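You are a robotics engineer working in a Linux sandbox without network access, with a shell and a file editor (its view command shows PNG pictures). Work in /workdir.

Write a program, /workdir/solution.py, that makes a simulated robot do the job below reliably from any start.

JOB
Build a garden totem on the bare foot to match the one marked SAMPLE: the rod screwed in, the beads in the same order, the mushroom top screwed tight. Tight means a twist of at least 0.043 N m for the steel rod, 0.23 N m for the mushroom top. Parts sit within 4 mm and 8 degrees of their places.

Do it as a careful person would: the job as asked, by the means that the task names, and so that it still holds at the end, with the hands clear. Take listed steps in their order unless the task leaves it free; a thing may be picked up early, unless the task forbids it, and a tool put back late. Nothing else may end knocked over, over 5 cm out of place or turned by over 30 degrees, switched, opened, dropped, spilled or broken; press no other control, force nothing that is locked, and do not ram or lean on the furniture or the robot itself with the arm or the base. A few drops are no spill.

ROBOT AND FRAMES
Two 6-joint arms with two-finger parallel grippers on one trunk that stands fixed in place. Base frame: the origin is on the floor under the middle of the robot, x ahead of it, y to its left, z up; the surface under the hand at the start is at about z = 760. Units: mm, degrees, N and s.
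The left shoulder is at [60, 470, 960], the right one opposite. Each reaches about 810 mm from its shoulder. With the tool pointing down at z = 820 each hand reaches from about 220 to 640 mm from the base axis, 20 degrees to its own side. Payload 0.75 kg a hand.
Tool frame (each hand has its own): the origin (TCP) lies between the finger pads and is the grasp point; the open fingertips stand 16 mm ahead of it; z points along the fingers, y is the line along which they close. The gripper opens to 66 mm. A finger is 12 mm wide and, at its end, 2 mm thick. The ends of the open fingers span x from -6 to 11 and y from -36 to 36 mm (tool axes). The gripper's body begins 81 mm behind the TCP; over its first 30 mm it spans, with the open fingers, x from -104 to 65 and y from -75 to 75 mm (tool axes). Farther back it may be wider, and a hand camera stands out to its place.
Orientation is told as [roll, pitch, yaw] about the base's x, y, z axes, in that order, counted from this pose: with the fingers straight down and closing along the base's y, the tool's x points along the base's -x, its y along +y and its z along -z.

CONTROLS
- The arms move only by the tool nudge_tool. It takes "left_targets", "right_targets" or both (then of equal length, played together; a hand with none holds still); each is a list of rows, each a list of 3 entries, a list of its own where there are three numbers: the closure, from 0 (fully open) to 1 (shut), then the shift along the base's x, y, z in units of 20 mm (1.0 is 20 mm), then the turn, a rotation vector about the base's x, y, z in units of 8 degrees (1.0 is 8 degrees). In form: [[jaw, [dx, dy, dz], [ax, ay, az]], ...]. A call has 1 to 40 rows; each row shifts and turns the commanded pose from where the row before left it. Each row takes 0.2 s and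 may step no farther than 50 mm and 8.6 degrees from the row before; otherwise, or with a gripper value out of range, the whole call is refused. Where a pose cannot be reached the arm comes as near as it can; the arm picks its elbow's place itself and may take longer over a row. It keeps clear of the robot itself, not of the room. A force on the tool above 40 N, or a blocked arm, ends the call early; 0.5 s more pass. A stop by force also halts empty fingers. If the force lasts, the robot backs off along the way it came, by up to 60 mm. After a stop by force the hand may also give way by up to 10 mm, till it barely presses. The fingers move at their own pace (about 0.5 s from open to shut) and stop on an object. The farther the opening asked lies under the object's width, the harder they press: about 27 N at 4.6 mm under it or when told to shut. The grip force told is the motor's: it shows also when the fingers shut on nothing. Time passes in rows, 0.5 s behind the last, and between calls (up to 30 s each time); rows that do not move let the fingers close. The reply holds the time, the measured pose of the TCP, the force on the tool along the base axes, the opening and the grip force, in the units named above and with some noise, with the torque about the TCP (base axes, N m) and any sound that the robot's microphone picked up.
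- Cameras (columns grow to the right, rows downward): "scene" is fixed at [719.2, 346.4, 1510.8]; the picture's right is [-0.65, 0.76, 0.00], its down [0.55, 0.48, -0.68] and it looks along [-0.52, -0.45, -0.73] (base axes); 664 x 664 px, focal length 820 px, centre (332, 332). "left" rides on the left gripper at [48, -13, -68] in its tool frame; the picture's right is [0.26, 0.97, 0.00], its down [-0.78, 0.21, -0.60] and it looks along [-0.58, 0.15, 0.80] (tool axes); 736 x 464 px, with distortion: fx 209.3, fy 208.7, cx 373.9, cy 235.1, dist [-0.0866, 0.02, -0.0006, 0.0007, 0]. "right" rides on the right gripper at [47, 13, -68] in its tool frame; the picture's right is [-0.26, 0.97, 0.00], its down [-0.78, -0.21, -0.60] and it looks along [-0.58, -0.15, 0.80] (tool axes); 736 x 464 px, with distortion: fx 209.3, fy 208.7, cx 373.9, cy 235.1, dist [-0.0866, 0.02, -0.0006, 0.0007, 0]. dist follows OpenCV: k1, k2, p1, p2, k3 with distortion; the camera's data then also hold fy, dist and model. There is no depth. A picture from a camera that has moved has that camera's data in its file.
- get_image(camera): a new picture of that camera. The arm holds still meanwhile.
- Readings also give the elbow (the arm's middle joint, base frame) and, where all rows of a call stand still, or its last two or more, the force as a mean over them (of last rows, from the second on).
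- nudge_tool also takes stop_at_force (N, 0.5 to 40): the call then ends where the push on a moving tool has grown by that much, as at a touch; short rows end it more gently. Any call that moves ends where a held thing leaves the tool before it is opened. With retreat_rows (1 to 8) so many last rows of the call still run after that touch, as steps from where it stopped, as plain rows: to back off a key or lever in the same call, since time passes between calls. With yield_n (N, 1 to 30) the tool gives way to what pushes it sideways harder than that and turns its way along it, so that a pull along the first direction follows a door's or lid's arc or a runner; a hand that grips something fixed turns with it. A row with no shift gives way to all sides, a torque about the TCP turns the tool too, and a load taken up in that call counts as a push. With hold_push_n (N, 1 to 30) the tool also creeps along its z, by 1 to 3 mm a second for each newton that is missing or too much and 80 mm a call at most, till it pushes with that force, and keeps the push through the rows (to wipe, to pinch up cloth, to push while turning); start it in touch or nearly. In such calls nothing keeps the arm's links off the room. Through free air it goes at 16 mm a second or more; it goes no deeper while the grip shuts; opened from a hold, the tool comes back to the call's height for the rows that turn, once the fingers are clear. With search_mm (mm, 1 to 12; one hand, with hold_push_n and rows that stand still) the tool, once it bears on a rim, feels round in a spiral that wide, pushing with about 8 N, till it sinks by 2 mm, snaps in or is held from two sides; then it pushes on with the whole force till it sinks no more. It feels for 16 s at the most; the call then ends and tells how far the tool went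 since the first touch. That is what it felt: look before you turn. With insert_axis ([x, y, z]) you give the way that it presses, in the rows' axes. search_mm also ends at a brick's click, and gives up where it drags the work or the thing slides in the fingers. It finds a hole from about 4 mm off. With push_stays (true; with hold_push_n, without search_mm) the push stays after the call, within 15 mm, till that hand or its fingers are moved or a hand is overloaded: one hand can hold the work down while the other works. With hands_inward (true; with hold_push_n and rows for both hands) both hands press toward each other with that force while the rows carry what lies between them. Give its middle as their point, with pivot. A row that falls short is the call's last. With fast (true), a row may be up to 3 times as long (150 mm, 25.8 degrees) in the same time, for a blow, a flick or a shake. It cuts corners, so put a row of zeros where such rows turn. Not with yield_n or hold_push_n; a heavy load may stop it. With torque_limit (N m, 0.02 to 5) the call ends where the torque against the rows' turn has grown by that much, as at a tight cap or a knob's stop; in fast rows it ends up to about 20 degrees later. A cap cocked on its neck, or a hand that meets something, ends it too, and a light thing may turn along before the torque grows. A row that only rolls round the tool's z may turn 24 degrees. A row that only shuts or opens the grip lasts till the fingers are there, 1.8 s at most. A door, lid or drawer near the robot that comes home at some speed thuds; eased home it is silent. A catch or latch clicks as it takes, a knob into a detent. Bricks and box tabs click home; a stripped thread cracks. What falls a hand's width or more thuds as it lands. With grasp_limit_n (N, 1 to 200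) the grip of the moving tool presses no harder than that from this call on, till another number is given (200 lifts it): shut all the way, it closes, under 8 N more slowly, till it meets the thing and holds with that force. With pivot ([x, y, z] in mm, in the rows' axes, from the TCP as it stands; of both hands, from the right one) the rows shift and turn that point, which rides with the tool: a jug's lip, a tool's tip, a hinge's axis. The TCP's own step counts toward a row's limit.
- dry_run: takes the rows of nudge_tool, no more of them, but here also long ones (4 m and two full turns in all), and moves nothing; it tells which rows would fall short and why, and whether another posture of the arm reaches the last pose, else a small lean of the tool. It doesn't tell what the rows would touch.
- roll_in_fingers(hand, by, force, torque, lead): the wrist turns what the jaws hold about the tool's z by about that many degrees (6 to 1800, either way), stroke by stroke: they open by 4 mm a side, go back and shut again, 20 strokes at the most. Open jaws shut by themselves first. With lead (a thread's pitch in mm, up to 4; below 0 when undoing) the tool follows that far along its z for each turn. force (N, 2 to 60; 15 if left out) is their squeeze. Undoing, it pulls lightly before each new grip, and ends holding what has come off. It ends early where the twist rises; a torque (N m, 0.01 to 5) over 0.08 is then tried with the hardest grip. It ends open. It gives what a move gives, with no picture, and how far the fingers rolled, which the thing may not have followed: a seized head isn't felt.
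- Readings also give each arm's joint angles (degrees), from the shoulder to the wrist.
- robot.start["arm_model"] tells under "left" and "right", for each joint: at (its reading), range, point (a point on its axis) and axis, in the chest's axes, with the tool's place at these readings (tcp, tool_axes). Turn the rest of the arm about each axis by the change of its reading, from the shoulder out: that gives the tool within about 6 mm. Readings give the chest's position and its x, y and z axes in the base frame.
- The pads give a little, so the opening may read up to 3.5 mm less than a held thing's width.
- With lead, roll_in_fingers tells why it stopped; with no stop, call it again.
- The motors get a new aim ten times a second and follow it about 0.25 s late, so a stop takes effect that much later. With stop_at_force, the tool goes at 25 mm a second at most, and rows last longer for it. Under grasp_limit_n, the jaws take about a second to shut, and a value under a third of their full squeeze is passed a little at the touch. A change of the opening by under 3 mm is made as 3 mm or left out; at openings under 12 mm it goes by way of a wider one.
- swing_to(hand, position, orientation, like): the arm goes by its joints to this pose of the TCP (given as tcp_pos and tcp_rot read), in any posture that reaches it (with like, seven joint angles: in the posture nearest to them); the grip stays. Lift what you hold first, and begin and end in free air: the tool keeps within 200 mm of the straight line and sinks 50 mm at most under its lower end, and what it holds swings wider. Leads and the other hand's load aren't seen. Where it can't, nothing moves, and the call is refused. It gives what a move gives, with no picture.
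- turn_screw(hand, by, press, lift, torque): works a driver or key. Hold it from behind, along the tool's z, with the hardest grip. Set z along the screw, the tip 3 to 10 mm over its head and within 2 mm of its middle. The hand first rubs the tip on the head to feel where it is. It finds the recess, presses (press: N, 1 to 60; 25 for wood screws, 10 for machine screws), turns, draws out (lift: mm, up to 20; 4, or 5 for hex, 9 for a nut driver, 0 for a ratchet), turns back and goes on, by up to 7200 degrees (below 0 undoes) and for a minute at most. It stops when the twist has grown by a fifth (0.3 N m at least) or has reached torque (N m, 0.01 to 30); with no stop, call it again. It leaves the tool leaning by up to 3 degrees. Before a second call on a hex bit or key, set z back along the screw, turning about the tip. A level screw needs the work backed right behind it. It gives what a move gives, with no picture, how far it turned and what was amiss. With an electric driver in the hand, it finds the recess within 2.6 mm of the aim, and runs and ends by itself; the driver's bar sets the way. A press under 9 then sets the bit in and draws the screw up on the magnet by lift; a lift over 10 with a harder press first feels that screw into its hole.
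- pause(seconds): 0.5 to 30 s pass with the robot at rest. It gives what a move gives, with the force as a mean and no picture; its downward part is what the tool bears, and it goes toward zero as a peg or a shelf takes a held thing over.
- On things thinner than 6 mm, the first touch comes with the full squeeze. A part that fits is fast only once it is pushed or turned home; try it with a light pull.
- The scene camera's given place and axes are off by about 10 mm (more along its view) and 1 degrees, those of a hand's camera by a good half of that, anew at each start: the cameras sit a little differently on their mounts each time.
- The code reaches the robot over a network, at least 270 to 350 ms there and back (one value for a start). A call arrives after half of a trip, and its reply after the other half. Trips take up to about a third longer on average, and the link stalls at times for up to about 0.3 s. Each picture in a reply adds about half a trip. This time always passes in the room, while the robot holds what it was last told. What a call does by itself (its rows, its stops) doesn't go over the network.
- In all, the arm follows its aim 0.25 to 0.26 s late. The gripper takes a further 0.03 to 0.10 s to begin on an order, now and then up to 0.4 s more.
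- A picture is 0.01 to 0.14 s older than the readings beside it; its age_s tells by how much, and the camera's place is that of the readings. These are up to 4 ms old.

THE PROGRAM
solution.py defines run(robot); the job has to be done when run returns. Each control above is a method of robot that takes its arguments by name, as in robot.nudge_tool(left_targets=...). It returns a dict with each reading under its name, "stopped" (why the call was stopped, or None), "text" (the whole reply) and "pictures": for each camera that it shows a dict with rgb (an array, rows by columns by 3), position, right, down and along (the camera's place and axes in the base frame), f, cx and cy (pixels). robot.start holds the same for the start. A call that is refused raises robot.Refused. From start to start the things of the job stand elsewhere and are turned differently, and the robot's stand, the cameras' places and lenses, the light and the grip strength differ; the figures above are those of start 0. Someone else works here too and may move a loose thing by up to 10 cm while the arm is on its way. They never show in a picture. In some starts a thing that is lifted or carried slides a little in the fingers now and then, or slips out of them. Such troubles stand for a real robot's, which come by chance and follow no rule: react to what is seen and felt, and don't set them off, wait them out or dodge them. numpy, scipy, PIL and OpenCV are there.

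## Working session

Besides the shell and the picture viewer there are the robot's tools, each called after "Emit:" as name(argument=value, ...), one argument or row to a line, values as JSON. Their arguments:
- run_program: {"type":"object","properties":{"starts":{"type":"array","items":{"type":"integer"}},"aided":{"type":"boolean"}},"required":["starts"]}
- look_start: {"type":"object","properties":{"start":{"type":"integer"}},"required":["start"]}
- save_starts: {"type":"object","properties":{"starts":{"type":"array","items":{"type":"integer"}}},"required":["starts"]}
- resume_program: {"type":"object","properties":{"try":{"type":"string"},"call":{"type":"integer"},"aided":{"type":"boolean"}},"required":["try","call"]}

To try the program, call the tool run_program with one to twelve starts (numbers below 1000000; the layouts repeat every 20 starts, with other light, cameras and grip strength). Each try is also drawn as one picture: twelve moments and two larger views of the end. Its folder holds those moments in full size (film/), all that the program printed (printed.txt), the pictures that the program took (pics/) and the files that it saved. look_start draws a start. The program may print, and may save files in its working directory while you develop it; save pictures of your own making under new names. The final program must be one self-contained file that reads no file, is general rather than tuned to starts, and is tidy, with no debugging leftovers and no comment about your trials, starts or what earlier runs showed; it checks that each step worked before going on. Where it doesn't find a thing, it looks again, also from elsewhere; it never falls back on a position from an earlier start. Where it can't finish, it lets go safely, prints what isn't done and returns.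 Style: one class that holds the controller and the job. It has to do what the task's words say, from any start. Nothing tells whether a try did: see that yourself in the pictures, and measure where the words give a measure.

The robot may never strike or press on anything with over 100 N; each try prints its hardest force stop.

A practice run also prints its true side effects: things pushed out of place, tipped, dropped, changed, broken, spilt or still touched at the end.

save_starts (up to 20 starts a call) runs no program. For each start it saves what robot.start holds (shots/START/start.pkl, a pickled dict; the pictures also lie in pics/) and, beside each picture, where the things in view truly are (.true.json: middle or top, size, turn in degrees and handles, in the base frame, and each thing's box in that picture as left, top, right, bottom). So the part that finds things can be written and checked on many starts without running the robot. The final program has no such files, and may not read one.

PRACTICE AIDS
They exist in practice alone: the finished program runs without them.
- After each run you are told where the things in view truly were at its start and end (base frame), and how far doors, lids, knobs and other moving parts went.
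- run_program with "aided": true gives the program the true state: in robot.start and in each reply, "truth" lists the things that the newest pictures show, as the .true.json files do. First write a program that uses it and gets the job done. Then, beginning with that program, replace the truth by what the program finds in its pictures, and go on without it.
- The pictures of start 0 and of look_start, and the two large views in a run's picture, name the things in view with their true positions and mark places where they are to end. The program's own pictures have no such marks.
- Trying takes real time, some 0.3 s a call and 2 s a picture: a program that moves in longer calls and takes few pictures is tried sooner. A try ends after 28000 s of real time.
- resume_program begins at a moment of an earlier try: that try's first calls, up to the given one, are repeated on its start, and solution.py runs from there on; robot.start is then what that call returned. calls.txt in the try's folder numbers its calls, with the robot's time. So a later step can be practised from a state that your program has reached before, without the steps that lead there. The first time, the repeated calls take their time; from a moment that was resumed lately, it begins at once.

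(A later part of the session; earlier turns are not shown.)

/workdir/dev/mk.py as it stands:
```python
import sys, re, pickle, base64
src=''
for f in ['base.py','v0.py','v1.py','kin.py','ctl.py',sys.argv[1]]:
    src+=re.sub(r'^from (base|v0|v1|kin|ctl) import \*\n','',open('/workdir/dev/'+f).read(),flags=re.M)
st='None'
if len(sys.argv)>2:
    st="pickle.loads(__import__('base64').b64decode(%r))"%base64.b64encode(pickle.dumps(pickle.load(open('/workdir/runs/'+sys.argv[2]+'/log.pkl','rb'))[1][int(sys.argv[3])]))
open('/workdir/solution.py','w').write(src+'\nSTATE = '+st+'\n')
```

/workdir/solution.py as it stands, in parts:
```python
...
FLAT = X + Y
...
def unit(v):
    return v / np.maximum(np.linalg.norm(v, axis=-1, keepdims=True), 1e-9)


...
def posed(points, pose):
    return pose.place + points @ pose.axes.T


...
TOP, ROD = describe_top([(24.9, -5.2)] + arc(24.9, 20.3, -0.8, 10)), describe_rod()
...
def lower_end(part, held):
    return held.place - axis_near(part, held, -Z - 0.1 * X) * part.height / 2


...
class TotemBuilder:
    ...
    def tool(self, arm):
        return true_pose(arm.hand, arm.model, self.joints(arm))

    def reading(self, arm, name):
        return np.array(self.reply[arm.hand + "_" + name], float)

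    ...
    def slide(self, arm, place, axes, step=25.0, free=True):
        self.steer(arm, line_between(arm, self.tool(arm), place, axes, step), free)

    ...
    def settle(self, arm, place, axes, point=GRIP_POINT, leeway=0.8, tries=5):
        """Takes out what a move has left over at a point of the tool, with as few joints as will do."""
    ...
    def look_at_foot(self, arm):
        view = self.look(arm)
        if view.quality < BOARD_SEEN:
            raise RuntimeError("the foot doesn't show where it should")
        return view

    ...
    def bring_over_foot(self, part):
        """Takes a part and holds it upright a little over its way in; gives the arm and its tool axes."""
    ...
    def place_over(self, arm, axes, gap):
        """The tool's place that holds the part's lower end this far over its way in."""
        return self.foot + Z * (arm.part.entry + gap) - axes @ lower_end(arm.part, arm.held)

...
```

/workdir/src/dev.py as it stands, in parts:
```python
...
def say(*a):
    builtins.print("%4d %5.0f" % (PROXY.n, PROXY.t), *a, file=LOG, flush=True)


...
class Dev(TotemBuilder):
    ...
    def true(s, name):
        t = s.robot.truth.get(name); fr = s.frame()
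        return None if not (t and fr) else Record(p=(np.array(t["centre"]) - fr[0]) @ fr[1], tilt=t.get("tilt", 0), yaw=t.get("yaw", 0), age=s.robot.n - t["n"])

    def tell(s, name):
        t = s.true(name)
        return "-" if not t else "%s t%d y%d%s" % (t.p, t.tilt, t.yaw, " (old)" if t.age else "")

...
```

```bash
cd /workdir/src && sed -n 262,294p e_job.py; cat mk.py u.py; ls ../runs | tail -20; grep -n "touch\|PRINT\|hold changed" ../runs/020_start3/log.txt | cut -c1-220 | head -40
```

```text
            view = self.view_spot(SAMPLE + 95 * Z, 230, 40 * DEG, aside)
            self.order = view and read_order(view, SAMPLE)
            if self.order:
                return
        raise RuntimeError("the sample's beads can't be made out")

    def find(self, part):
        """Where a part lies; if that isn't known, looks for it from one place after another."""
        near = [self.last_spots[part.name][:2]] if part.name in self.last_spots else []
        for spot in near + SEARCH_SPOTS:
            if part.name in self.poses:
                break
            self.view_spot(np.r_[spot, 0.0], 300, 5 * DEG)
        if part.name not in self.poses:
            raise RuntimeError("the " + part.name + " isn't found")
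        return self.poses[part.name]

    def forget(self, part):
        self.last_spots[part.name] = self.poses.pop(part.name).place

    def look_at_foot(self, arm):
        view = self.look(arm)
        if view.quality < BOARD_SEEN:
            raise RuntimeError("the foot doesn't show where it should")
        return view

    def sight(self, view, part, expected, play):
        """The pose of a part that stands on the board or the totem about where it is expected, or None."""
        if part is ROD:
            spread = np.r_[play, 0.012, 0.012, 0.001]
            pose = fit_rod(view, expected, expected.place * FLAT, spread, view.carried + ROD_SOCKETS)
        else:
            pose = find_near(view, part, expected, play)
import sys, glob
src=''.join(open(f).read() for f in sorted(glob.glob('/workdir/src/[a-z]_*.py')))
open('/workdir/src/sol.py','w').write(src)
if len(sys.argv)>1:
    extra=''.join(open('/workdir/src/'+f).read() for f in sys.argv[1:] if f!='final')
    open('/workdir/solution.py','w').write(src+extra)
from sol import *
import pickle, json, glob, time
np.set_printoptions(suppress=True, linewidth=200, precision=2)
def save(name, im): cv2.imwrite('/workdir/pics/' + name + '.png', im[..., ::-1])
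def draw(view, sets, box=None, k=3):
    im = np.clip(view.rgb, 0, 255).astype(np.uint8)
    x0, y0, x1, y1 = box or (0, 0, im.shape[1], im.shape[0])
    im = cv2.copyMakeBorder(im, 300, 300, 300, 300, cv2.BORDER_CONSTANT)
    im = cv2.resize(im[y0+300:y1+300, x0+300:x1+300], None, fx=k, fy=k, interpolation=cv2.INTER_CUBIC)
    for pts, col in zip(sets, [(0,255,255),(255,0,255),(255,255,255),(0,0,0)]*9):
        for p in pts:
            if np.abs(p).max()<2000: cv2.circle(im, (int(((p[0] - x0 + .5) * k - .5) * 16), int(((p[1] - y0 + .5) * k - .5) * 16)), 16, col, -1, cv2.LINE_AA, 4)
    return im
def sheet(ims, n):
    ims = ims + [ims[0]*0] * (-len(ims) % n)
    return np.vstack([np.hstack(ims[i:i+n]) for i in range(0, len(ims), n)])
def shot(i):
    s = pickle.load(open('/workdir/shots/%d/start.pkl' % i, 'rb')); T = {}
    for f in glob.glob('/workdir/shots/%d/pics/*.true.json' % i):
        for t in json.load(open(f))['things']: T[t['name']] = t
    return s, list(T.values())
NAMES = {'blue bead':'blue','yellow bead':'yellow','green bead':'green','pink bead':'pink','purple bead':'purple','mushroom top':'top','steel rod':'rod'}
def board_of(truth):
    f = [t for t in truth if 'totem board' in t['name']][0]; B = about_z(np.radians(f['yaw'] + 90))
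    return np.array(f['centre']) * FLAT + B @ [30, 0, 0] + 770 * Z, B
def things(truth, o, B): return {NAMES[t['name']]: Record(p=(np.array(t['centre']) - o) @ B, tilt=t['tilt'], yaw=t['yaw']) for t in truth if t['name'] in NAMES}
def views():
    V=[]
    for d in pickle.load(open('/workdir/src/views.pkl','rb')):
        v=make_view(d['pic']); p,R=d['tool']; v=placed(v,p+R@d['mount'][0],R@d['mount'][1]); v.white=measure_white(v)
        v.tool=d['tool']; v.opening=d['opening']; v.force=d['force']; v.tag='%s/%d'%(d['run'],d['i']); v.parts=things(d['truth'],d['o'],d['B']); v.B=d['B']
        if v.white is None: v.white=V[-1].white
        V.append(v)
    return V
def start_views():
    V=[]
    for i in range(20):
        s,T=shot(i); o,B=board_of(T)
        for h in SHOULDER:
            v=relative(make_view(s['pictures'][h]),o,B); v.white=measure_white(v)
            if v.white is None: continue
            x,m=search_board(v)
            x,C,q=fit_board(v,BOARD,x,np.diag(np.r_[[15]*3,[.06]*3,.7,.7,.02]**2))
            if q>.35:
                w=shifted(v,x); p,R=read_pose(s,h); m=relative(make_view(s['pictures'][h]),p,R); m=find_mount(m,66)
                Rt=w.axes@m.axes.T; w.tool=(w.eye-Rt@m.eye,Rt); w.opening=66; w.force=0; w.tag='shot%d%s'%(i,h[0]); w.parts=things(T,o,B); w.B=B; V.append(w)
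    return V
K=dict(zip(['blue','yellow','green','pink','purple','top'],BEADS+[TOP]))
def prep(v): sort_colours(v); return v
def all_views(): return [prep(v) for v in views()+pickle.load(open('/workdir/src/sviews.pkl','rb'))]
def tilt_of(A): return np.degrees(np.arccos(np.clip(A[2,2],-1,1)))
def show_fit(v,part,f,size=300):
    e=outline(part.solids,relative(v,f.place,f.axes),4); c=project(v,f.place); r=int(36/np.linalg.norm(f.place-v.eye)*209*1.2)
    k=max(1,int(round(size/2/r))); b=(int(c[0])-r,int(c[1])-r,int(c[0])+r,int(c[1])+r)
    return cv2.resize(draw(v,[e.pixels],b,k),(size,size))
def label(im,s): cv2.putText(im,s,(2,12),0,.42,(255,255,255),1,cv2.LINE_AA); return im

def run_views(pattern, want=None):
    out=[]
    for d in sorted(glob.glob('/workdir/runs/'+pattern)):
        try: V=pickle.load(open(d+'/views.pkl','rb'))[0]
        except Exception: continue
        for r in V:
            r=Record(**r); r.dir=d; r.tag=d.split('/')[-1].replace('_start','/')+':%d'%r.n
            if want is None or want(r): out.append(r)
    return out
PICS={}
def load(r):
    if r.dir not in PICS:
        V=pickle.load(open(r.dir+'/views.pkl','rb'))[0]; F=sorted([f for f in glob.glob(r.dir+'/pics/*.png')],key=lambda f:int(f.split('/')[-1].split('_')[0]))
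        PICS[r.dir]=dict(zip([v['n'] for v in V][::-1],F[::-1]))
    f=PICS[r.dir][r.n]; assert r.hand in f,(f,r.tag)
    v=Record(eye=r.eye,axes=r.axes,focal=r.lens[0],middle=r.lens[1],dist=r.lens[2],rgb=cv2.imread(f)[...,::-1].astype(np.float32),white=r.white,quality=r.quality,tag=r.tag)
    tool=Record(**r.tool); v.tool=tool; v.carried=[posed(c,tool) for c in finger_corners(r.opening,-45.)]
    sort_colours(v); return v
015_start32
015_start34
015_start35
015_start37
016_start0
017_start0
017_start2
017_start7
018_start0
018_start2
018_start7
019_start16
020_start1
020_start13
020_start15
020_start16
020_start18
020_start3
020_start4
020_start5
19:  22    38      hold changed pose([31.5 -0.  49. ] z[-0.55, -0.0, -0.84]) -> pose([29.6  0.3 51.3] z[-0.5, -0.01, -0.87] q0.62) est [  2.8  -1.4 119.8]
24:  30    49   touch [ 6.9  5.8 -0. ] got 2.1 end [10.   4.2 27.9] F [-0.6  0.1  6.1] true [  6.   7. 102.] t3 y-86 foot [ 0.  0. 15.] t0 y-90
27:  41    63   touch [0. 0. 0.] got 1.8 end [ 1.3 -1.8 28.2] F [ 0.8 -0.7  7.3] true [ -3.   1. 102.] t4 y-90 foot [ 0.  0. 15.] t0 y-90
30:  48    72   touch [0. 0. 0.] got 1.7 end [ 1.6 -0.5 28.3] F [ 2.1 -1.6  6.5] true [ -2.   2. 102.] t4 y-91 foot [ 0.  0. 15.] t0 y-90
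33:  56    82   touch [1.5 0.  0. ] got 1.8 end [ 3.9 -2.1 28.2] F [ 2.2 -1.3  7.4] true [ -1.   3. 102.] t5 y-93 foot [ 0.  0. 15.] t0 y-90
36:  62    89   touch [-1.5  0.   0. ] got 1.9 end [ 0.2 -1.4 28.1] F [ 1.3 -1.3  7. ] true [ -5.   3. 102.] t6 y-94 foot [ 0.  0. 15.] t0 y-90
39:  72   101   touch [0.8 1.3 0. ] got 1.9 end [ 2.6  1.  28.1] F [ 1.3 -2.   6.7] true [ -3.   6. 102.] t7 y-94 foot [ 0.  0. 15.] t0 y-90
42:  81   112   touch [-0.8 -1.3  0. ] got 2.4 end [ 1.6 -2.8 27.6] F [ 1.8 -2.1  8. ] true [ -4.   3. 102.] t7 y-94 foot [ 0.  0. 15.] t0 y-90
45:  92   126   touch [-0.7  1.3  0. ] got 2.1 end [ 2.2 -0.2 27.9] F [ 2.  -1.2  6.1] true [ -4.   5. 102.] t7 y-95 foot [ 0.  0. 15.] t0 y-90
48: 103   139   touch [ 0.8 -1.3  0. ] got 2.3 end [ 2.2 -2.1 27.7] F [-2.5  1.6  4.3] true [ -4.   4. 102.] t8 y-95 foot [ 0.  0. 15.] t0 y-90
49: 104   141 PRINT Trouble: the steel rod doesn't go in
53: 107   145      hold changed pose([29.6  0.3 51.3] z[-0.5, -0.01, -0.87] q0.62) -> pose([33.7  0.6 48. ] z[-0.59, -0.01, -0.81] q0.68) est [ -1.7   5.9 121.7]
58: 119   161   touch [ 6.9  5.8 -0. ] got 1.1 end [ 9.2  3.8 28.9] F [0.5 0.  6.1] true [  5.   7. 102.] t4 y-95 foot [ 0.  0. 15.] t0 y-90
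61: 130   175   touch [0. 0. 0.] got 1.3 end [ 1.  -1.1 28.7] F [-1.2  2.2  6.8] true [ -3.   2. 102.] t4 y-95 foot [ 0.  0. 15.] t0 y-90
64: 141   188   touch [0. 0. 0.] got 1.3 end [ 2.7 -2.2 28.7] F [-0.2  0.   7. ] true [ -3.   2. 102.] t5 y-95 foot [ 0.  0. 15.] t0 y-90
67: 152   202   touch [1.5 0.  0. ] got 2.0 end [ 3.7 -2.8 28. ] F [-0.5 -0.6  6.5] true [ -2.   2. 102.] t6 y-95 foot [ 0.  0. 15.] t0 y-90
70: 163   216   touch [-1.5  0.   0. ] got 1.8 end [ 0.7 -1.  28.2] F [1.6 0.  6.1] true [ -5.   3. 102.] t7 y-95 foot [ 0.  0. 15.] t0 y-90
73: 172   227   touch [0.8 1.3 0. ] got 1.9 end [ 3.2 -0.4 28.1] F [ 1.  -2.7  7.1] true [ -3.   4. 102.] t7 y-95 foot [ 0.  0. 15.] t0 y-90
76: 181   238   touch [-0.8 -1.3  0. ] got 1.7 end [ 0.5 -1.4 28.3] F [-4.1  4.7  4.8] true [ -5.   3. 102.] t7 y-95 foot [ 0.  0. 15.] t0 y-90
79: 192   251   touch [-0.7  1.3  0. ] got 2.1 end [ 1.3  0.3 27.9] F [-0.2 -0.3  5.7] true [ -5.   6. 102.] t8 y-95 foot [ 0.  0. 15.] t0 y-90
82: 200   261   touch [ 0.8 -1.3  0. ] got 2.3 end [ 4.6 -2.3 27.7] F [ 2.1 -3.2  6.6] true [ -2.   3. 102.] t9 y-95 foot [ 0.  0. 15.] t0 y-90
83: 201   263 PRINT Trouble: the steel rod doesn't go in
87: 204   266      hold changed pose([33.7  0.6 48. ] z[-0.59, -0.01, -0.81] q0.68) -> pose([37.5  0.6 45.4] z[-0.66, -0.0, -0.75] q0.63) est [ -0.9   5.4 122.1]
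92: 217   284   touch [ 6.9  5.8 -0. ] got 2.1 end [10.1  5.6 27.9] F [-5.2  3.9  6. ] true [  6.   8. 102.] t4 y-95 foot [ 0.  0. 15.] t0 y-90
95: 226   295   touch [0. 0. 0.] got 1.8 end [ 1.5 -2.7 28.2] F [ 1.2 -2.3  7.5] true [ -3.   1. 102.] t5 y-95 foot [ 0.  0. 15.] t0 y-90
98: 237   309   touch [0. 0. 0.] got 1.9 end [ 2.  -2.7 28.1] F [ 0.1 -0.9  7.3] true [ -3.   1. 102.] t4 y-95 foot [ 0.  0. 15.] t0 y-90
101: 245   319   touch [1.5 0.  0. ] got 1.6 end [ 3.8 -2.3 28.4] F [ 1.7 -1.8  7.8] true [ -1.   1. 102.] t5 y-95 foot [ 0.  0. 15.] t0 y-90
104: 256   332   touch [-1.5  0.   0. ] got 1.7 end [ 0.7 -2.8 28.3] F [-1.7  2.1  6.6] true [ -4.   1. 102.] t4 y-95 foot [ 0.  0. 15.] t0 y-90
107: 267   346   touch [0.8 1.3 0. ] got 1.8 end [ 2.3 -0.3 28.2] F [-3.7  3.1  3.5] true [ -2.   3. 102.] t4 y-95 foot [ 0.  0. 15.] t0 y-90
110: 278   360   touch [-0.8 -1.3  0. ] got 1.9 end [ 1.2 -2.8 28.1] F [-0.6  0.   5.1] true [ -3.   1. 102.] t5 y-95 foot [ 0.  0. 15.] t0 y-90
113: 289   373   touch [-0.7  1.3  0. ] got 2.1 end [ 1.8 -2.  27.9] F [ 0.2 -1.   5.8] true [ -3.   2. 102.] t5 y-95 foot [ 0.  0. 15.] t0 y-90
116: 300   387   touch [ 0.8 -1.3  0. ] got 2.2 end [ 4.3 -3.7 27.8] F [1.  0.  5.3] true [ -2.   1. 102.] t7 y-95 foot [ 0.  0. 15.] t0 y-90
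117: 301   388 PRINT Trouble: the steel rod doesn't go in
121: 304   392      hold changed pose([37.5  0.6 45.4] z[-0.66, -0.0, -0.75] q0.63) -> pose([39.5  0.6 43.1] z[-0.71, -0.0, -0.71] q0.66) est [ -0.8   3.1 121.8]
126: 313   406   touch [ 3.   8.5 -0. ] got 1.6 end [ 3.8  7.5 28.4] F [ 0.6 -2.   6.1] true [  0.   8. 102.] t4 y-65 foot [ 0.  0. 15.] t0 y-90
129: 321   416   touch [0. 0. 0.] got 1.6 end [ 1.3 -2.2 28.4] F [-0.2 -0.1  6.4] true [ -3.  -1. 102.] t5 y-65 foot [ 0.  0. 15.] t0 y-90
132: 332   430   touch [0. 0. 0.] got 1.6 end [-0.  -0.5 28.4] F [-2.   1.2  6.3] true [ -5.   1. 102.] t7 y-65 foot [ 0.  0. 15.] t0 y-90
135: 342   442   touch [1.5 0.  0. ] got 1.8 end [ 2.8 -1.8 28.2] F [ 0.5 -0.7  5.9] true [ -3.   0. 102.] t7 y-66 foot [ 0.  0. 15.] t0 y-90
138: 351   454   touch [-1.5  0.   0. ] got 2.1 end [-2.4 -1.3 27.9] F [-0.6 -0.9  5.4] true [ -9.   0. 102.] t8 y-66 foot [ 0.  0. 15.] t0 y-90
141: 358   462   touch [0.8 1.3 0. ] got 2.1 end [ 1.5 -0.1 27.9] F [-1.6  0.8  6.2] true [ -5.   1. 102.] t9 y-66 foot [ 0.  0. 15.] t0 y-90
```

```bash
cd /workdir/src && cat > x1.py <<'EOF'


def rod_test(s):
    arm, axes = s.bring_over_foot(ROD)
    side, out = unit(axes[:, 1] * FLAT), unit(axes[:, 2] * FLAT)
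    def local(p): return np.array([(p - s.foot) @ out, (p - s.foot) @ side, p[2]])
    for k, (a, b) in enumerate([(0, 0), (0, 9), (0, 0), (-2.5, 0), (0, 2.5), (2.5, 0), (0, 0)]):
        offset = a * out + b * side
        end = lower_end(arm.part, arm.held)
        s.slide(arm, s.place_over(arm, axes, 3) + offset, axes, 8)
        s.look_at_foot(arm)
        place = s.place_over(arm, axes, 3) + offset
        s.settle(arm, place, axes, end, 0.5)
        say("PROBE", a, b, "start", local(posed(end, s.tool(arm))), "true", s.tell(ROD.name))
        for down in np.arange(1.5, 9.1, 1.5):
            s.slide(arm, place - Z * down, axes, free=False)
            short = s.tool(arm).place[2] - place[2] + down
            say("     down", down, "end", local(posed(end, s.tool(arm))), "short %.1f" % short, "Fz %.1f" % s.reading(arm, "wrist_force")[2])
            if short > 2.5:
                break
        by_joints = local(posed(end, s.tool(arm)))
        s.look_at_foot(arm)
        t = s.true(ROD.name)
        say("RESULT", a, b, "joints", by_joints, "picture", local(posed(end, s.tool(arm))), "true", local(t.p), "t", t.tilt)
    s.slide(arm, s.place_over(arm, axes, 20), axes, 8)
    s.look_at_foot(arm)

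Dev.steps = lambda s: iter([("a", s.find_board), ("b", rod_test, s)])
Dev.withdraw = lambda s: None
EOF
python3 mk.py dev.py x1.py && python3 -c "import ast;ast.parse(open('/workdir/solution.py').read())"
```

```text
(no output)
```

Emit:
run_program(
  starts=[3,18,0,6,9,12],
  aided=true,
)

```text
start 3: the program ran to its end; ended at 73 s after 46 calls; force stops 0; side effects: totem rod is still touched; picture: runs/021_start3/film.png
truly, at the start (base frame, mm): blue bead middle [265.0, -36.0, 780.0], turned 18.0 degrees; yellow bead middle [497.0, 324.0, 768.0], turned -156.0 degrees; green bead middle [460.0, -55.0, 788.0], turned 160.0 degrees; pink bead middle [349.0, 273.0, 778.0], turned -24.0 degrees; purple bead middle [380.0, 132.0, 783.0], turned -90.0 degrees; steel rod middle [415.0, -35.0, 842.0], turned -90.0 degrees; mushroom top middle [379.0, 194.0, 790.0], turned -93.0 degrees; sample totem middle [457.0, -135.0, 866.0], turned -90.0 degrees; bare totem foot middle [425.0, 50.0, 785.0], turned -90.0 degrees; totem board middle [395.0, 50.0, 780.0], turned -90.0 degrees
truly, at the end (base frame, mm): blue bead middle [265.0, -36.0, 780.0], turned 18.0 degrees; yellow bead middle [497.0, 324.0, 768.0], turned -156.0 degrees; green bead middle [460.0, -55.0, 788.0], turned 160.0 degrees; pink bead middle [349.0, 273.0, 778.0], turned -24.0 degrees; purple bead middle [380.0, 132.0, 783.0], turned -90.0 degrees; steel rod middle [426.0, 53.0, 923.0], turned -95.0 degrees; mushroom top middle [379.0, 194.0, 790.0], turned -93.0 degrees; bare totem foot middle [428.0, 51.0, 839.0], turned -90.0 degrees; totem board middle [395.0, 50.0, 780.0], turned -90.0 degrees; sample totem middle [457.0, -135.0, 866.0], turned -90.0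 degrees; painted plate middle [699.0, -17.0, 771.0], turned -90.0 degrees; phone middle [659.0, 283.0, 765.0], turned -126.0 degrees; palette middle [799.0, 142.0, 766.0], turned -52.0 degrees
30 Trouble: the foot doesn't show where it should
33 Trouble: the foot doesn't show where it should
36 Trouble: the foot doesn't show where it should
39 Trouble: the foot doesn't show where it should
42 Trouble: the foot doesn't show where it should
45 Trouble: the foot doesn't show where it should
45 Not done: b

start 18: the program ran to its end; ended at 95 s after 65 calls; force stops 0; side effects: totem rod is still touched; picture: runs/021_start18/film.png
truly, at the start (base frame, mm): blue bead middle [295.0, -80.0, 785.0], turned 80.0 degrees; yellow bead middle [365.0, 55.0, 778.0], turned 179.0 degrees; green bead middle [474.0, -141.0, 788.0], turned 84.0 degrees; pink bead middle [349.0, 211.0, 768.0], turned -41.0 degrees; purple bead middle [264.0, 96.0, 773.0], turned 149.0 degrees; steel rod middle [415.0, -135.0, 842.0], turned -90.0 degrees; mushroom top middle [566.0, 131.0, 781.0], turned -69.0 degrees; sample totem middle [457.0, -235.0, 866.0], turned -90.0 degrees; bare totem foot middle [425.0, -50.0, 785.0], turned -90.0 degrees; totem board middle [395.0, -50.0, 780.0], turned -90.0 degrees; phone middle [659.0, 183.0, 765.0], turned -126.0 degrees
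truly, at the end (base frame, mm): blue bead middle [295.0, -80.0, 785.0], turned 80.0 degrees; yellow bead middle [365.0, 55.0, 778.0], turned 179.0 degrees; green bead middle [474.0, -141.0, 788.0], turned 84.0 degrees; pink bead middle [349.0, 211.0, 768.0], turned -41.0 degrees; purple bead middle [264.0, 96.0, 773.0], turned 149.0 degrees; steel rod middle [423.0, -52.0, 923.0], turned -57.0 degrees; mushroom top middle [566.0, 131.0, 781.0], turned -69.0 degrees; bare totem foot middle [427.0, -47.0, 839.0], turned -90.0 degrees; totem board middle [395.0, -50.0, 780.0], turned -90.0 degrees; sample totem middle [457.0, -235.0, 866.0], turned -90.0 degrees; painted plate middle [699.0, -118.0, 771.0], turned -90.0 degrees; phone middle [659.0, 183.0, 765.0], turned -126.0 degrees; palette middle [799.0, 42.0, 766.0], turned -52.0 degrees
49 Trouble: the foot doesn't show where it should
52 Trouble: the foot doesn't show where it should
55 Trouble: the foot doesn't show where it should
58 Trouble: the foot doesn't show where it should
61 Trouble: the foot doesn't show where it should
64 Trouble: the foot doesn't show where it should
64 Not done: b

start 0: the program ran to its end; ended at 61 s after 36 calls; force stops 0; side effects: totem rod is still touched; picture: runs/021_start0/film.png
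truly, at the start (base frame, mm): blue bead middle [305.0, -56.0, 785.0], turned 60.0 degrees; yellow bead middle [306.0, -153.0, 778.0], turned -118.0 degrees; green bead middle [484.0, -146.0, 788.0], turned -23.0 degrees; pink bead middle [304.0, 231.0, 768.0], turned 177.0 degrees; purple bead middle [450.0, 66.0, 783.0], turned -89.0 degrees; steel rod middle [415.0, -135.0, 842.0], turned -90.0 degrees; mushroom top middle [369.0, 152.0, 790.0], turned -52.0 degrees; sample totem middle [457.0, -235.0, 866.0], turned -90.0 degrees; bare totem foot middle [425.0, -50.0, 785.0], turned -90.0 degrees; totem board middle [395.0, -50.0, 780.0], turned -90.0 degrees; phone middle [659.0, 183.0, 765.0], turned -126.0 degrees
truly, at the end (base frame, mm): blue bead middle [305.0, -56.0, 785.0], turned 60.0 degrees; yellow bead middle [306.0, -153.0, 778.0], turned -118.0 degrees; green bead middle [484.0, -146.0, 788.0], turned -23.0 degrees; pink bead middle [304.0, 231.0, 768.0], turned 177.0 degrees; purple bead middle [450.0, 66.0, 783.0], turned -89.0 degrees; steel rod middle [424.0, -51.0, 901.0], turned -57.0 degrees; mushroom top middle [369.0, 152.0, 790.0], turned -52.0 degrees; bare totem foot middle [424.0, -51.0, 785.0], turned -90.0 degrees; totem board middle [395.0, -50.0, 780.0], turned -90.0 degrees; sample totem middle [457.0, -235.0, 866.0], turned -90.0 degrees; painted plate middle [699.0, -118.0, 771.0], turned -90.0 degrees; phone middle [659.0, 183.0, 765.0], turned -126.0 degrees; palette middle [799.0, 42.0, 766.0], turned -52.0 degrees
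17 Trouble: the right arm doesn't get where it should
20 Trouble: the right arm doesn't get where it should
23 Trouble: the right arm doesn't get where it should
26 Trouble: the right arm doesn't get where it should
29 Trouble: the right arm doesn't get where it should
34 Trouble: the right arm doesn't get where it should
34 Not done: b

start 6: the program ran to its end; ended at 142 s after 105 calls; force stops 0; side effects: totem rod is still touched; picture: runs/021_start6/film.png
truly, at the start (base frame, mm): blue bead middle [306.0, -317.0, 785.0], turned -117.0 degrees; yellow bead middle [308.0, 71.0, 768.0], turned 58.0 degrees; green bead middle [321.0, -419.0, 788.0], turned 47.0 degrees; pink bead middle [271.0, -199.0, 778.0], turned -116.0 degrees; purple bead middle [249.0, -8.0, 783.0], turned 154.0 degrees; steel rod middle [365.0, -285.0, 842.0], turned -90.0 degrees; mushroom top middle [378.0, -118.0, 790.0], turned 85.0 degrees; sample totem middle [407.0, -385.0, 866.0], turned -90.0 degrees; bare totem foot middle [375.0, -200.0, 785.0], turned -90.0 degrees; totem board middle [345.0, -200.0, 780.0], turned -90.0 degrees
truly, at the end (base frame, mm): blue bead middle [306.0, -317.0, 785.0], turned -117.0 degrees; yellow bead middle [308.0, 71.0, 768.0], turned 58.0 degrees; green bead middle [321.0, -419.0, 788.0], turned 47.0 degrees; pink bead middle [271.0, -199.0, 778.0], turned -116.0 degrees; purple bead middle [249.0, -8.0, 783.0], turned 154.0 degrees; steel rod middle [374.0, -201.0, 892.0], turned -35.0 degrees; mushroom top middle [378.0, -118.0, 790.0], turned 85.0 degrees; bare totem foot middle [374.0, -200.0, 785.0], turned -90.0 degrees; totem board middle [345.0, -200.0, 780.0], turned -90.0 degrees; sample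 totem middle [407.0, -385.0, 866.0], turned -90.0 degrees; painted plate middle [649.0, -268.0, 771.0], turned -90.0 degrees; phone middle [609.0, 33.0, 765.0], turned -126.0 degrees; palette middle [749.0, -108.0, 766.0], turned -52.0 degrees; angled brush middle [766.0, -373.0, 764.0], turned 48.0 degrees

start 9: the program ran to its end; ended at 435 s after 175 calls; force stops 0; side effects: none; picture: runs/021_start9/film.png
truly, at the start (base frame, mm): blue bead middle [439.0, -23.0, 785.0], turned -19.0 degrees; yellow bead middle [375.0, 160.0, 775.0], turned -100.0 degrees; green bead middle [468.0, -123.0, 788.0], turned 126.0 degrees; pink bead middle [507.0, 176.0, 778.0], turned -101.0 degrees; purple bead middle [362.0, -134.0, 773.0], turned 143.0 degrees; steel rod middle [515.0, -35.0, 842.0], turned -90.0 degrees; mushroom top middle [439.0, 70.0, 790.0], turned 1.0 degrees; totem board middle [495.0, 50.0, 780.0], turned -90.0 degrees; bare totem foot middle [525.0, 50.0, 785.0], turned -90.0 degrees; sample totem middle [557.0, -135.0, 866.0], turned -90.0 degrees
truly, at the end (base frame, mm): blue bead middle [439.0, -23.0, 785.0], turned -19.0 degrees; yellow bead middle [375.0, 160.0, 775.0], turned -100.0 degrees; green bead middle [468.0, -123.0, 788.0], turned 126.0 degrees; pink bead middle [507.0, 176.0, 778.0], turned -101.0 degrees; purple bead middle [362.0, -134.0, 773.0], turned 143.0 degrees; steel rod middle [518.0, -32.0, 842.0], turned -88.0 degrees; mushroom top middle [439.0, 70.0, 790.0], turned 1.0 degrees; phone middle [759.0, 283.0, 765.0], turned -126.0 degrees
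9 Trouble: the left arm doesn't get where it should
45 Trouble: the steel rod isn't found
77 Trouble: the steel rod isn't found
109 Trouble: the steel rod isn't found
141 Trouble: the steel rod isn't found
173 Trouble: the steel rod isn't found
173 Not done: b

start 12: the program ran to its end; ended at 189 s after 141 calls; force stops 0; side effects: totem rod is still touched; picture: runs/021_start12/film.png
truly, at the start (base frame, mm): blue bead middle [323.0, 215.0, 782.0], turned 130.0 degrees; yellow bead middle [344.0, 96.0, 778.0], turned 158.0 degrees; green bead middle [351.0, -105.0, 788.0], turned -94.0 degrees; pink bead middle [558.0, 347.0, 774.0], turned -3.0 degrees; purple bead middle [430.0, -81.0, 783.0], turned -153.0 degrees; steel rod middle [465.0, 15.0, 842.0], turned -90.0 degrees; mushroom top middle [518.0, 209.0, 790.0], turned 74.0 degrees; sample totem middle [507.0, -85.0, 866.0], turned -90.0 degrees; totem board middle [445.0, 100.0, 780.0], turned -90.0 degrees; bare totem foot middle [475.0, 100.0, 785.0], turned -90.0 degrees
truly, at the end (base frame, mm): blue bead middle [323.0, 216.0, 782.0], turned 130.0 degrees; yellow bead middle [344.0, 96.0, 778.0], turned 158.0 degrees; green bead middle [351.0, -105.0, 788.0], turned -94.0 degrees; pink bead middle [559.0, 348.0, 774.0], turned -3.0 degrees; purple bead middle [430.0, -81.0, 783.0], turned -153.0 degrees; steel rod middle [474.0, 101.0, 895.0], turned -87.0 degrees; mushroom top middle [518.0, 209.0, 790.0], turned 75.0 degrees; bare totem foot middle [474.0, 101.0, 785.0], turned -90.0 degrees; totem board middle [445.0, 100.0, 780.0], turned -90.0 degrees; sample totem middle [507.0, -85.0, 866.0], turned -90.0 degrees; painted plate middle [749.0,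 33.0, 771.0], turned -90.0 degrees; phone middle [709.0, 333.0, 765.0], turned -126.0 degrees; palette middle [849.0, 192.0, 766.0], turned -52.0 degrees
55 Trouble: the foot doesn't show where it should
```

```bash
cd /workdir/runs && for s in 3 18 6 12; do echo "== $s"; grep -h "PROBE\|down\|RESULT\|grasp\|hold ch" 021_start$s/log.txt | cut -c1-170 | head -44; done
```

```text
== 3
   6     8   grasp steel rod left pose pose([-10. -85.  72.] z[0.0, 0.0, 1.0]) true [-10. -85.  72.] t0 y-90 q [-55.4  46.   67.3   1.   41.4  -1.2] lean 25 lack 0.0 ease
  21    37 PROBE 0 0 start [-0.3 -0.2 32.2] true [ -2.   2. 104.] t1 y-85
  22    39      down 1.5 end [-0.2  0.1 31.7] short 0.2 Fz 2.5
  23    40      down 3.0 end [-0.6  0.2 29.9] short -0.1 Fz 1.8
  24    41      down 4.5 end [-0.3  0.1 28.9] short 0.4 Fz 1.2
  25    43      down 6.0 end [ 0.8  0.3 26.9] short -0.1 Fz 1.8
  26    44      down 7.5 end [ 1.1  0.3 26.9] short 1.4 Fz 2.0
  27    45      down 9.0 end [ 1.9  0.2 26.7] short 2.7 Fz 8.3
  28    45 RESULT 0 0 joints [ 1.9  0.2 26.7] picture [ 1.6  0.1 26.9] true [-0.5  0.1 99. ] t 0
== 18
   6     8   grasp steel rod right pose pose([-10. -85.  72.] z[0.0, 0.0, 1.0]) true [-10. -85.  72.] t0 y-90 q [ 49.2  26.8 103.6 -28.2  33.5  61.7] lean 25 lack 0.0 eas
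  26    43 PROBE 0 0 start [-0.3  0.3 29.5] true [ -1.  -2. 102.] t1 y-51
  27    45      down 1.5 end [-0.3 -0.5 29.3] short -2.2 Fz -3.0
  28    46      down 3.0 end [-0.3 -0.1 28.7] short -1.3 Fz -3.0
  29    47      down 4.5 end [ 0.5  0.  28.8] short 0.3 Fz 0.2
  30    48      down 6.0 end [ 0.5 -0.7 26.9] short -0.1 Fz -0.4
  31    50      down 7.5 end [ 1.3 -0.4 26.5] short 1.0 Fz 4.6
  32    51      down 9.0 end [ 0.9 -0.5 26.6] short 2.6 Fz 4.4
  33    51 RESULT 0 0 joints [ 0.9 -0.5 26.6] picture [ 1.3  0.1 26.9] true [-0.4  0.  99. ] t 0
  40    60 PROBE 0 9 start [-0.4  2.1 29.4] true [ -4.  -1. 101.] t2 y-55
  41    62      down 1.5 end [ 0.1  2.  28.8] short -2.7 Fz -4.6
  42    63      down 3.0 end [-0.3  2.3 29.2] short -0.8 Fz -7.4
  43    64      down 4.5 end [ 0.   2.1 28.7] short 0.2 Fz 0.1
  44    65      down 6.0 end [ 1.6  2.1 27.8] short 0.8 Fz 2.7
  45    66      down 7.5 end [ 1.7  1.9 27.7] short 2.2 Fz 1.3
  46    68      down 9.0 end [ 1.8  1.9 27.6] short 3.6 Fz 1.7
  47    68 RESULT 0 9 joints [ 1.8  1.9 27.6] picture [ 0.6  0.7 27.6] true [ -0.5   1.  100. ] t 1
== 6
   6     8   grasp steel rod right pose pose([-10. -85.  72.] z[0.0, 0.0, 1.0]) true [-10. -85.  72.] t0 y-90 q [ 39.6  10.7 131.4 -42.7  27.7  83. ] lean 25 lack 0.0 eas
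  27    47 PROBE 0 0 start [-0.4 -0.1 34.4] true [ -2.  -2. 107.] t2 y-39
  28    48      down 1.5 end [ 0.9 -0.9 32. ] short 0.5 Fz 2.0
  29    50      down 3.0 end [ 0.2 -0.8 31.1] short 1.1 Fz 1.7
  30    51      down 4.5 end [-1.5  0.4 27.6] short -0.9 Fz 2.5
  31    52      down 6.0 end [-0.7  0.9 27.3] short 0.3 Fz 0.9
  32    54      down 7.5 end [ 0.2  0.7 26.7] short 1.2 Fz 11.0
  33    55      down 9.0 end [ 0.4  0.7 26.8] short 2.8 Fz 9.2
  34    55 RESULT 0 0 joints [ 0.4  0.7 26.8] picture [ 0.6  0.2 26.9] true [-0.2  0.  99. ] t 0
  38    61 PROBE 0 9 start [-0.5  8.8 35.5] true [ -8.   5. 108.] t3 y-38
  39    62      down 1.5 end [-0.7  8.6 32.6] short 1.1 Fz 2.7
  40    63      down 3.0 end [-1.5  8.6 30.3] short 0.3 Fz 3.1
  41    65      down 4.5 end [ 0.3  8.3 30.3] short 1.8 Fz -0.9
  42    66      down 6.0 end [ 1.1  8.  30.1] short 3.1 Fz 7.3
  43    66 RESULT 0 9 joints [ 1.1  8.  30.1] picture [ 1.1  8.  30.1] true [ -0.1   7.5 102. ] t 2
  48    73 PROBE 0 0 start [ 0.1  0.  33.5] true [ -1.  -1. 106.] t2 y-38
  49    74      down 1.5 end [-1.9 -0.9 32. ] short 0.5 Fz 2.7
  50    76      down 3.0 end [-2.  -0.8 30.5] short 0.5 Fz 3.2
  51    77      down 4.5 end [-1.4 -0.2 28.6] short 0.1 Fz 1.8
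  52    78      down 6.0 end [ 0.3 -0.2 27.6] short 0.6 Fz 1.5
  53    79      down 7.5 end [ 0.4 -1.4 27.2] short 1.7 Fz 5.0
  54    81      down 9.0 end [ 0.4 -1.4 27.2] short 3.2 Fz 5.6
  55    81 RESULT 0 0 joints [ 0.4 -1.4 27.2] picture [ 0.5 -0.1 27.1] true [ 0.1 -0.5 99. ] t 0
  62    90 PROBE -2.5 0 start [-3.5 -0.6 34.7] true [ -5.  -5. 107.] t4 y-34
  63    92      down 1.5 end [-2.5 -0.1 31.7] short 0.2 Fz -0.2
  64    93      down 3.0 end [-3.1 -0.3 30.2] short 0.2 Fz 2.9
  65    94      down 4.5 end [-3.   0.3 28.8] short 0.3 Fz 2.2
  66    95      down 6.0 end [-1.6  0.3 27.5] short 0.5 Fz 3.6
  67    97      down 7.5 end [-1.5  0.1 27.3] short 1.8 Fz 4.3
  68    98      down 9.0 end [-1.   0.1 26.7] short 2.7 Fz 8.0
  69    98 RESULT -2.5 0 joints [-1.   0.1 26.7] picture [-0.5  0.1 26.9] true [ 0.  0. 99.] t 0
  73   104 PROBE 0 2.5 start [-0.3  2.7 33.5] true [ -3.   0. 106.] t2 y-34
  74   105      down 1.5 end [-1.3  0.8 30.1] short -1.4 Fz 3.2
  75   106      down 3.0 end [-0.9  0.8 29. ] short -1.0 Fz 2.2
  76   107      down 4.5 end [-0.6  1.2 27.9] short -0.6 Fz 3.5
  77   109      down 6.0 end [ 0.2  0.5 27.4] short 0.4 Fz 5.0
  78   110      down 7.5 end [ 0.3  0.4 27.3] short 1.8 Fz 6.9
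  79   111      down 9.0 end [ 0.4  0.4 27.3] short 3.3 Fz 11.5
  80   111 RESULT 0 2.5 joints [ 0.4  0.4 27.3] picture [-0.4  0.2 27.3] true [-0.   0.4 99. ] t 0
  83   115 PROBE 2.5 0 start [ 2.5 -0.2 32.9] true [  1.   1. 105.] t0 y-35
  84   117      down 1.5 end [ 1.7 -1.  31.5] short 0.0 Fz 2.4
  85   118      down 3.0 end [ 0.3  0.  28. ] short -2.0 Fz -2.0
  86   119      down 4.5 end [ 0.5 -0.2 27.6] short -0.9 Fz 6.1
  87   120      down 6.0 end [ 1.1 -0.3 27.7] short 0.7 Fz 1.5
== 12
   6     8   grasp steel rod left pose pose([-10. -85.  72.] z[0.0, 0.0, 1.0]) true [-10. -85.  72.] t0 y-90 q [-48.7  43.9  70.9  -1.2  39.4   3.6] lean 25 lack 0.0 ease
  25    43 PROBE 0 0 start [ 0.3 -0.1 33.5] true [ -2.   2. 105.] t2 y-83
  26    45      down 1.5 end [ 0.2 -0.1 31.5] short 0.0 Fz 2.7
  27    46      down 3.0 end [-0.6 -0.1 29.3] short -0.7 Fz 2.2
  28    48      down 4.5 end [-0.3 -0.  28.9] short 0.4 Fz 2.7
  29    49      down 6.0 end [ 0.2 -0.2 27.5] short 0.5 Fz 3.0
  30    50      down 7.5 end [ 0.2 -0.  27. ] short 1.5 Fz 3.0
  31    51      down 9.0 end [ 0.4  0.  26.9] short 2.9 Fz 6.9
  32    51 RESULT 0 0 joints [ 0.4  0.  26.9] picture [ 1.5 -0.1 27. ] true [-0.5 -0.4 99. ] t 0
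  36    57 PROBE 0 9 start [ 0.3  8.9 33.3] true [  4.   9. 105.] t2 y-87
  37    58      down 1.5 end [-1.2  9.5 31.9] short 0.4 Fz 2.2
  38    60      down 3.0 end [ 0.9  9.6 31. ] short 1.0 Fz 1.9
  39    61      down 4.5 end [ 0.9  9.3 30.2] short 1.7 Fz 6.7
  40    62      down 6.0 end [ 1.7  9.3 30.2] short 3.2 Fz 5.7
  41    62 RESULT 0 9 joints [ 1.7  9.3 30.2] picture [ 1.8  8.6 30.2] true [ -0.1   7.7 102. ] t 1
  46    69 PROBE 0 0 start [ 0.4  0.1 34.3] true [ -1.   2. 106.] t0 y-86
  47    71      down 1.5 end [-0.6  0.2 31.7] short 0.2 Fz 2.8
  48    72      down 3.0 end [-0.3  0.2 30.3] short 0.3 Fz 2.7
  49    73      down 4.5 end [-0.1  0.1 28.8] short 0.3 Fz 2.5
  50    75      down 6.0 end [ 0.3 -0.2 27.7] short 0.7 Fz 2.7
  51    76      down 7.5 end [ 1.1 -0.3 27.1] short 1.6 Fz 3.6
  52    77      down 9.0 end [ 1.2 -0.2 27. ] short 3.0 Fz 7.9
  53    77 RESULT 0 0 joints [ 1.2 -0.2 27. ] picture [ 0.7 -0.2 27. ] true [-0.3  0.2 99. ] t 0
  58    84      hold changed pose([ -7.2   0.  -14.4] z[-0.44, -0.0, -0.9]) -> pose([ -4.6   0.1 -14.6] z[-0.32, -0.0, -0.95] q0.74) est [ -2.4   3.8 121. ]
  66    96 PROBE 0 0 start [-0.3 -0.1 32.8] true [ -1.   2. 106.] t0 y-87
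  67    97      down 1.5 end [ 1.6  0.4 31.8] short 0.3 Fz 1.5
  68    98      down 3.0 end [-0.4  0.5 28.9] short -1.1 Fz 2.0
  69    99      down 4.5 end [-0.7  0.4 28.7] short 0.2 Fz -0.9
  70   101      down 6.0 end [ 0.8  0.1 28.3] short 1.3 Fz 3.1
  71   102      down 7.5 end [ 0.8 -0.1 26.4] short 0.9 Fz 2.1
  72   104      down 9.0 end [ 1.3 -0.2 25.9] short 1.9 Fz 5.3
  73   104 RESULT 0 0 joints [ 1.3 -0.2 25.9] picture [ 1.3 -0.1 26. ] true [ 0.3  0.  99. ] t 0
  76   108 PROBE 0 9 start [ 0.3  9.2 32. ] true [  5.   9. 105.] t1 y-87
  77   109      down 1.5 end [ 0.9  9.9 32.4] short 0.9 Fz -2.4
  78   111      down 3.0 end [-0.9  8.7 29.6] short -0.4 Fz 1.8
  79   112      down 4.5 end [ 2.8  8.1 29.9] short 1.4 Fz 1.4
  80   113      down 6.0 end [ 3.   9.3 29.4] short 2.4 Fz -2.6
  81   114      down 7.5 end [ 4.   9.4 29.2] short 3.7 Fz 8.4
  82   114 RESULT 0 9 joints [ 4.   9.4 29.2] picture [ 3.9  9.4 29.1] true [  1.5   9.8 102. ] t 1
  87   122 PROBE 0 0 start [-0.2 -0.  33.4] true [ -1.   2. 106.] t0 y-87
  88   123      down 1.5 end [ 0.6 -0.  32.1] short 0.6 Fz -4.2
  89   124      down 3.0 end [-0.2  0.7 29.6] short -0.4 Fz 1.4
  90   126      down 4.5 end [-0.4  0.3 28.2] short -0.3 Fz 0.5
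  91   127      down 6.0 end [ 0.5  0.3 26.5] short -0.5 Fz 1.8
```

```bash
cd /workdir/runs && for s in 0 9; do echo "== $s"; cut -c1-230 021_start$s/log.txt | head -26; done
```

```text
== 0
   0     0 == STEP find_board
   6     8   lock_on left view [array([428., -56., 770.,   0.]), array([428. , -56. , 770. ,   1.6]), array([428. , -56. , 770. ,  -3.1]), array([428. , -56. , 770. ,  -1.6]), array([292., -72., 770.,   0.]), array([292. , -72. , 
   6     8   lock_on right view [array([424.9, -45.9, 769.9,   0. ])] -> True 
   6     8 == STEP rod_test <<run_path>.Dev object at 0x7ff5cbb96510>
   6     8   grasp steel rod right pose pose([-10. -85.  72.] z[0.0, 0.0, 1.0]) true [-10. -85.  72.] t0 y-90 q [ 49.8  27.7 101.9 -30.9  35.6  57.3] lean 25 lack 0.0 ease 0.8
  10    20   look right q0.53 at [-11.2 -87.2 120.6] dq [-0.1 -0.   0.   2.5 -2.3  2.5] foot [-0.1  0.2] cpu 0.3 | gr [ 8.7 -1.6 -6.7] t6/0 q0.43; pu [ 0.1  0.3 -0.1] t0/0 q0.65
  10    20   sight view steel rod pose([-10. -85.  72.] z[0.0, 0.0, 1.0]) [0.5 0.5 0.5] -> pose([-10.1 -84.9  71.1] z[-0.0, 0.0, 1.0] q0.66) | true [-10. -85.  72.] t0 y-90
  12    22   look right q0.49 at [-11.  -84.7  80. ] dq [-0.2 -0.1  0.   2.6 -2.2  2.6] foot [-0.1  0.3] cpu 0.3 | pu [-0.2  0.3  0.3] t0/0 q0.63
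  12    22   sight view steel rod pose([-10.1 -84.9  71.1] z[-0.0, 0.0, 1.0] q0.66) [0.5 0.5 0.5] -> pose([ -9.1 -84.8  71.8] z[0.01, 0.0, 1.0] q0.63) | true [-10. -85.  72.] t0 y-90
  14    25   look right q0.42 at [ -9.8 -85.5  55.6] dq [-0.2 -0.  -0.   2.5 -2.2  2.6] foot [-0.   0.3] cpu 0.3 | pu [-0.4  0.1  0.3] t0/0 q0.62
  14    25   sight view steel rod pose([ -9.1 -84.8  71.8] z[0.01, 0.0, 1.0] q0.63) [0.5 0.5 0.5] -> pose([ -8.5 -85.   71.8] z[0.01, 0.0, 1.0] q0.73) | true [-10. -85.  72.] t0 y-90
  14    25   approach steel rod -> pose([ -9.  -85.1  55.4] z[0.4, 0.07, -0.91]) | true [-10. -85.  72.] t0 y-90
  16    29   pick_up steel rod -> right | true [ -9. -84. 111.] t0 y-90
  17    32 PRINT Trouble: the right arm doesn't get where it should
  19    35   recover -> None 
  20    37 PRINT Trouble: the right arm doesn't get where it should
  22    40   recover -> None 
  23    41 PRINT Trouble: the right arm doesn't get where it should
  25    44   recover -> None 
  26    46 PRINT Trouble: the right arm doesn't get where it should
  28    49   recover -> None 
  29    50 PRINT Trouble: the right arm doesn't get where it should
  31    53   recover -> None 
  33    55   look right q0.54 at [  1.1   1.3 117.1] dq [-0.2 -0.  -0.1  2.8 -2.1  2.5] foot [-0.7 -1. ] cpu 0.5 | gr [ 0.1 -0.1  0.3] t0/0 q0.47; pi [-1.   1.2 -0.7] t0/0 q0.62; pu [ 0.2  0.5 -0.1] t0/0 q0.75; mu [-0.5  0.9 -0.7]
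  33    55      held steel rod est [  1.6   1.9 133.7] t1 true [-1. -1. 99.] t0 y-57 foot [-1. -1. 15.] t0 y-90 w 6.8
  34    58 PRINT Trouble: the right arm doesn't get where it should
== 9
   0     0 == STEP find_board
   6     8   lock_on left view [array([532.,  80., 770.,   0.]), array([532. ,  80. , 770. ,   1.6]), array([532. ,  80. , 770. ,  -3.1]), array([532. ,  80. , 770. ,  -1.6]), array([892. , 224. , 770. ,   0.9]), array([892. , 224
   6     8   lock_on right view [array([535.3,  50.2, 770.3,   0.1])] -> True 
   6     8 == STEP rod_test <<run_path>.Dev object at 0x7fbd9e796510>
   6     8   grasp steel rod left pose pose([-10. -85.  72.] z[0.0, 0.0, 1.0]) true [-10. -85.  72.] t0 y-90 q [-47.4  54.5  56.    3.4  30.4  -0.2] lean 40 lack 0.0 ease 1.0
   9    22   approach steel rod RAISED the left arm doesn't get where it should
   9    22   pick_up steel rod RAISED the left arm doesn't get where it should
   9    22 PRINT Trouble: the left arm doesn't get where it should
  12    26   recover -> None 
  12    26   grasp steel rod left pose pose([-10. -85.  72.] z[0.0, 0.0, 1.0]) true [ -7. -84.  72.] t4 y-92 q [-47.4  54.5  56.    3.4  30.4  -0.2] lean 40 lack 0.0 ease 1.0
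  15    30   look left q0.48 at [  4.  -74.7 120.1] dq [ 0.5  0.1  0.1 -2.  -0.8  1.7] foot [-0.4  0.1] cpu 0.4 | gr [-0.3  0.4 -0.1] t0/0 q0.51
  15    30   sight view steel rod pose([-10. -85.  72.] z[0.0, 0.0, 1.0]) [0.5 0.5 0.5] -> None | true [ -7. -82.  72.] t5 y-87
  15    30   approach steel rod -> None | true [ -7. -82.  72.] t5 y-87
  17    34   look left q0.61 at [-58.9  -5.2 209.9] dq [ 0.6 -0.  -0.  -2.7 -0.7  2.3] foot [ 0. -0.] cpu 0.3 | bl [-0.2  0.5  0.1] t0/0 q0.63; gr [-0.1 -0.4 -0.1] t0/0 q0.68; pu [ 0.2  0.8 -0.1] t0/0 q0.74
  17    34   view_spot [-10. -85.   0.] 300 0.09 -> view 
  19    38   look left q0.50 at [-90.8 175.7 221.1] dq [ 0.6 -0.   0.2 -2.9 -0.9  2.4] foot [ 0. -0.] cpu 0.5 | bl [ 0.3  0.7 -0. ] t0/0 q0.53; ye [ 0.5 -0.5 -1.7] t19/19 q0.59; pi [ 0.  -0.5 -0.5] t0/0 q0.53; pu [ 0.2  0.3 -0. ] 
  19    38   view_spot [-60. 130.   0.] 300 0.09 -> view 
  21    43   look left q0.58 at [-100.   -46.5  205.6] dq [ 0.6 -0.   0.2 -2.5 -0.9  2.4] foot [-0.1 -0. ] cpu 0.4 | bl [-0.2  0.3 -0.2] t0/0 q0.68; gr [ 0.3  0.1 -0. ] t0/0 q0.46; pu [ 0.6  1.2 -0. ] t0/0 q0.80
  21    43   view_spot [ -60. -130.    0.] 300 0.09 -> view 
  23    46   look left q0.57 at [-17.1  73.7 205.9] dq [ 0.8 -0.   0.  -2.9 -0.7  2.6] foot [-0.2 -0.2] cpu 0.4 | bl [-0.1  0.8  0.2] t0/0 q0.71; gr [-0.1 -0.8 -0.2] t0/0 q0.61; pi [ 0.   0.  -0.3] t0/0 q0.56; pu [-0.3  0.4 -0. ] 
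  23    46   view_spot [40.  0.  0.] 300 0.09 -> view 
  25    50   look left q0.51 at [-155.4   48.9  219.2] dq [ 0.8  0.1 -0.  -2.8 -0.6  2.6] foot [-0.   0.1] cpu 0.4 | ye [-0.5 -0.   1.7] t20/19 q0.56; pi [-0.2 -0.1 -0.5] t0/0 q0.70; mu [ 0.3  0.1 -0.7] t0/0 q0.72
  25    50   view_spot [-140.    0.    0.] 300 0.09 -> view 
  27    55   look left q0.51 at [ -2.1 292.6 219.9] dq [ 0.7  0.1  0.1 -2.9 -0.6  2.5] foot [0.3 0.3] cpu 0.2 | pi [ 0.6  0.1 -0.6] t0/0 q0.66
  27    55   view_spot [ 40. 260.   0.] 300 0.09 -> view 
  29    59   look left q0.37 at [-159.4  315.3  220.6] dq [ 0.7  0.1  0.1 -3.  -0.6  2.5] foot [0. 0.] cpu 0.3 | ye [ 0.1 -0.8 -1.3] t19/19 q0.69; pu [ 0.3 -0.6  0. ] t0/0 q0.75
```

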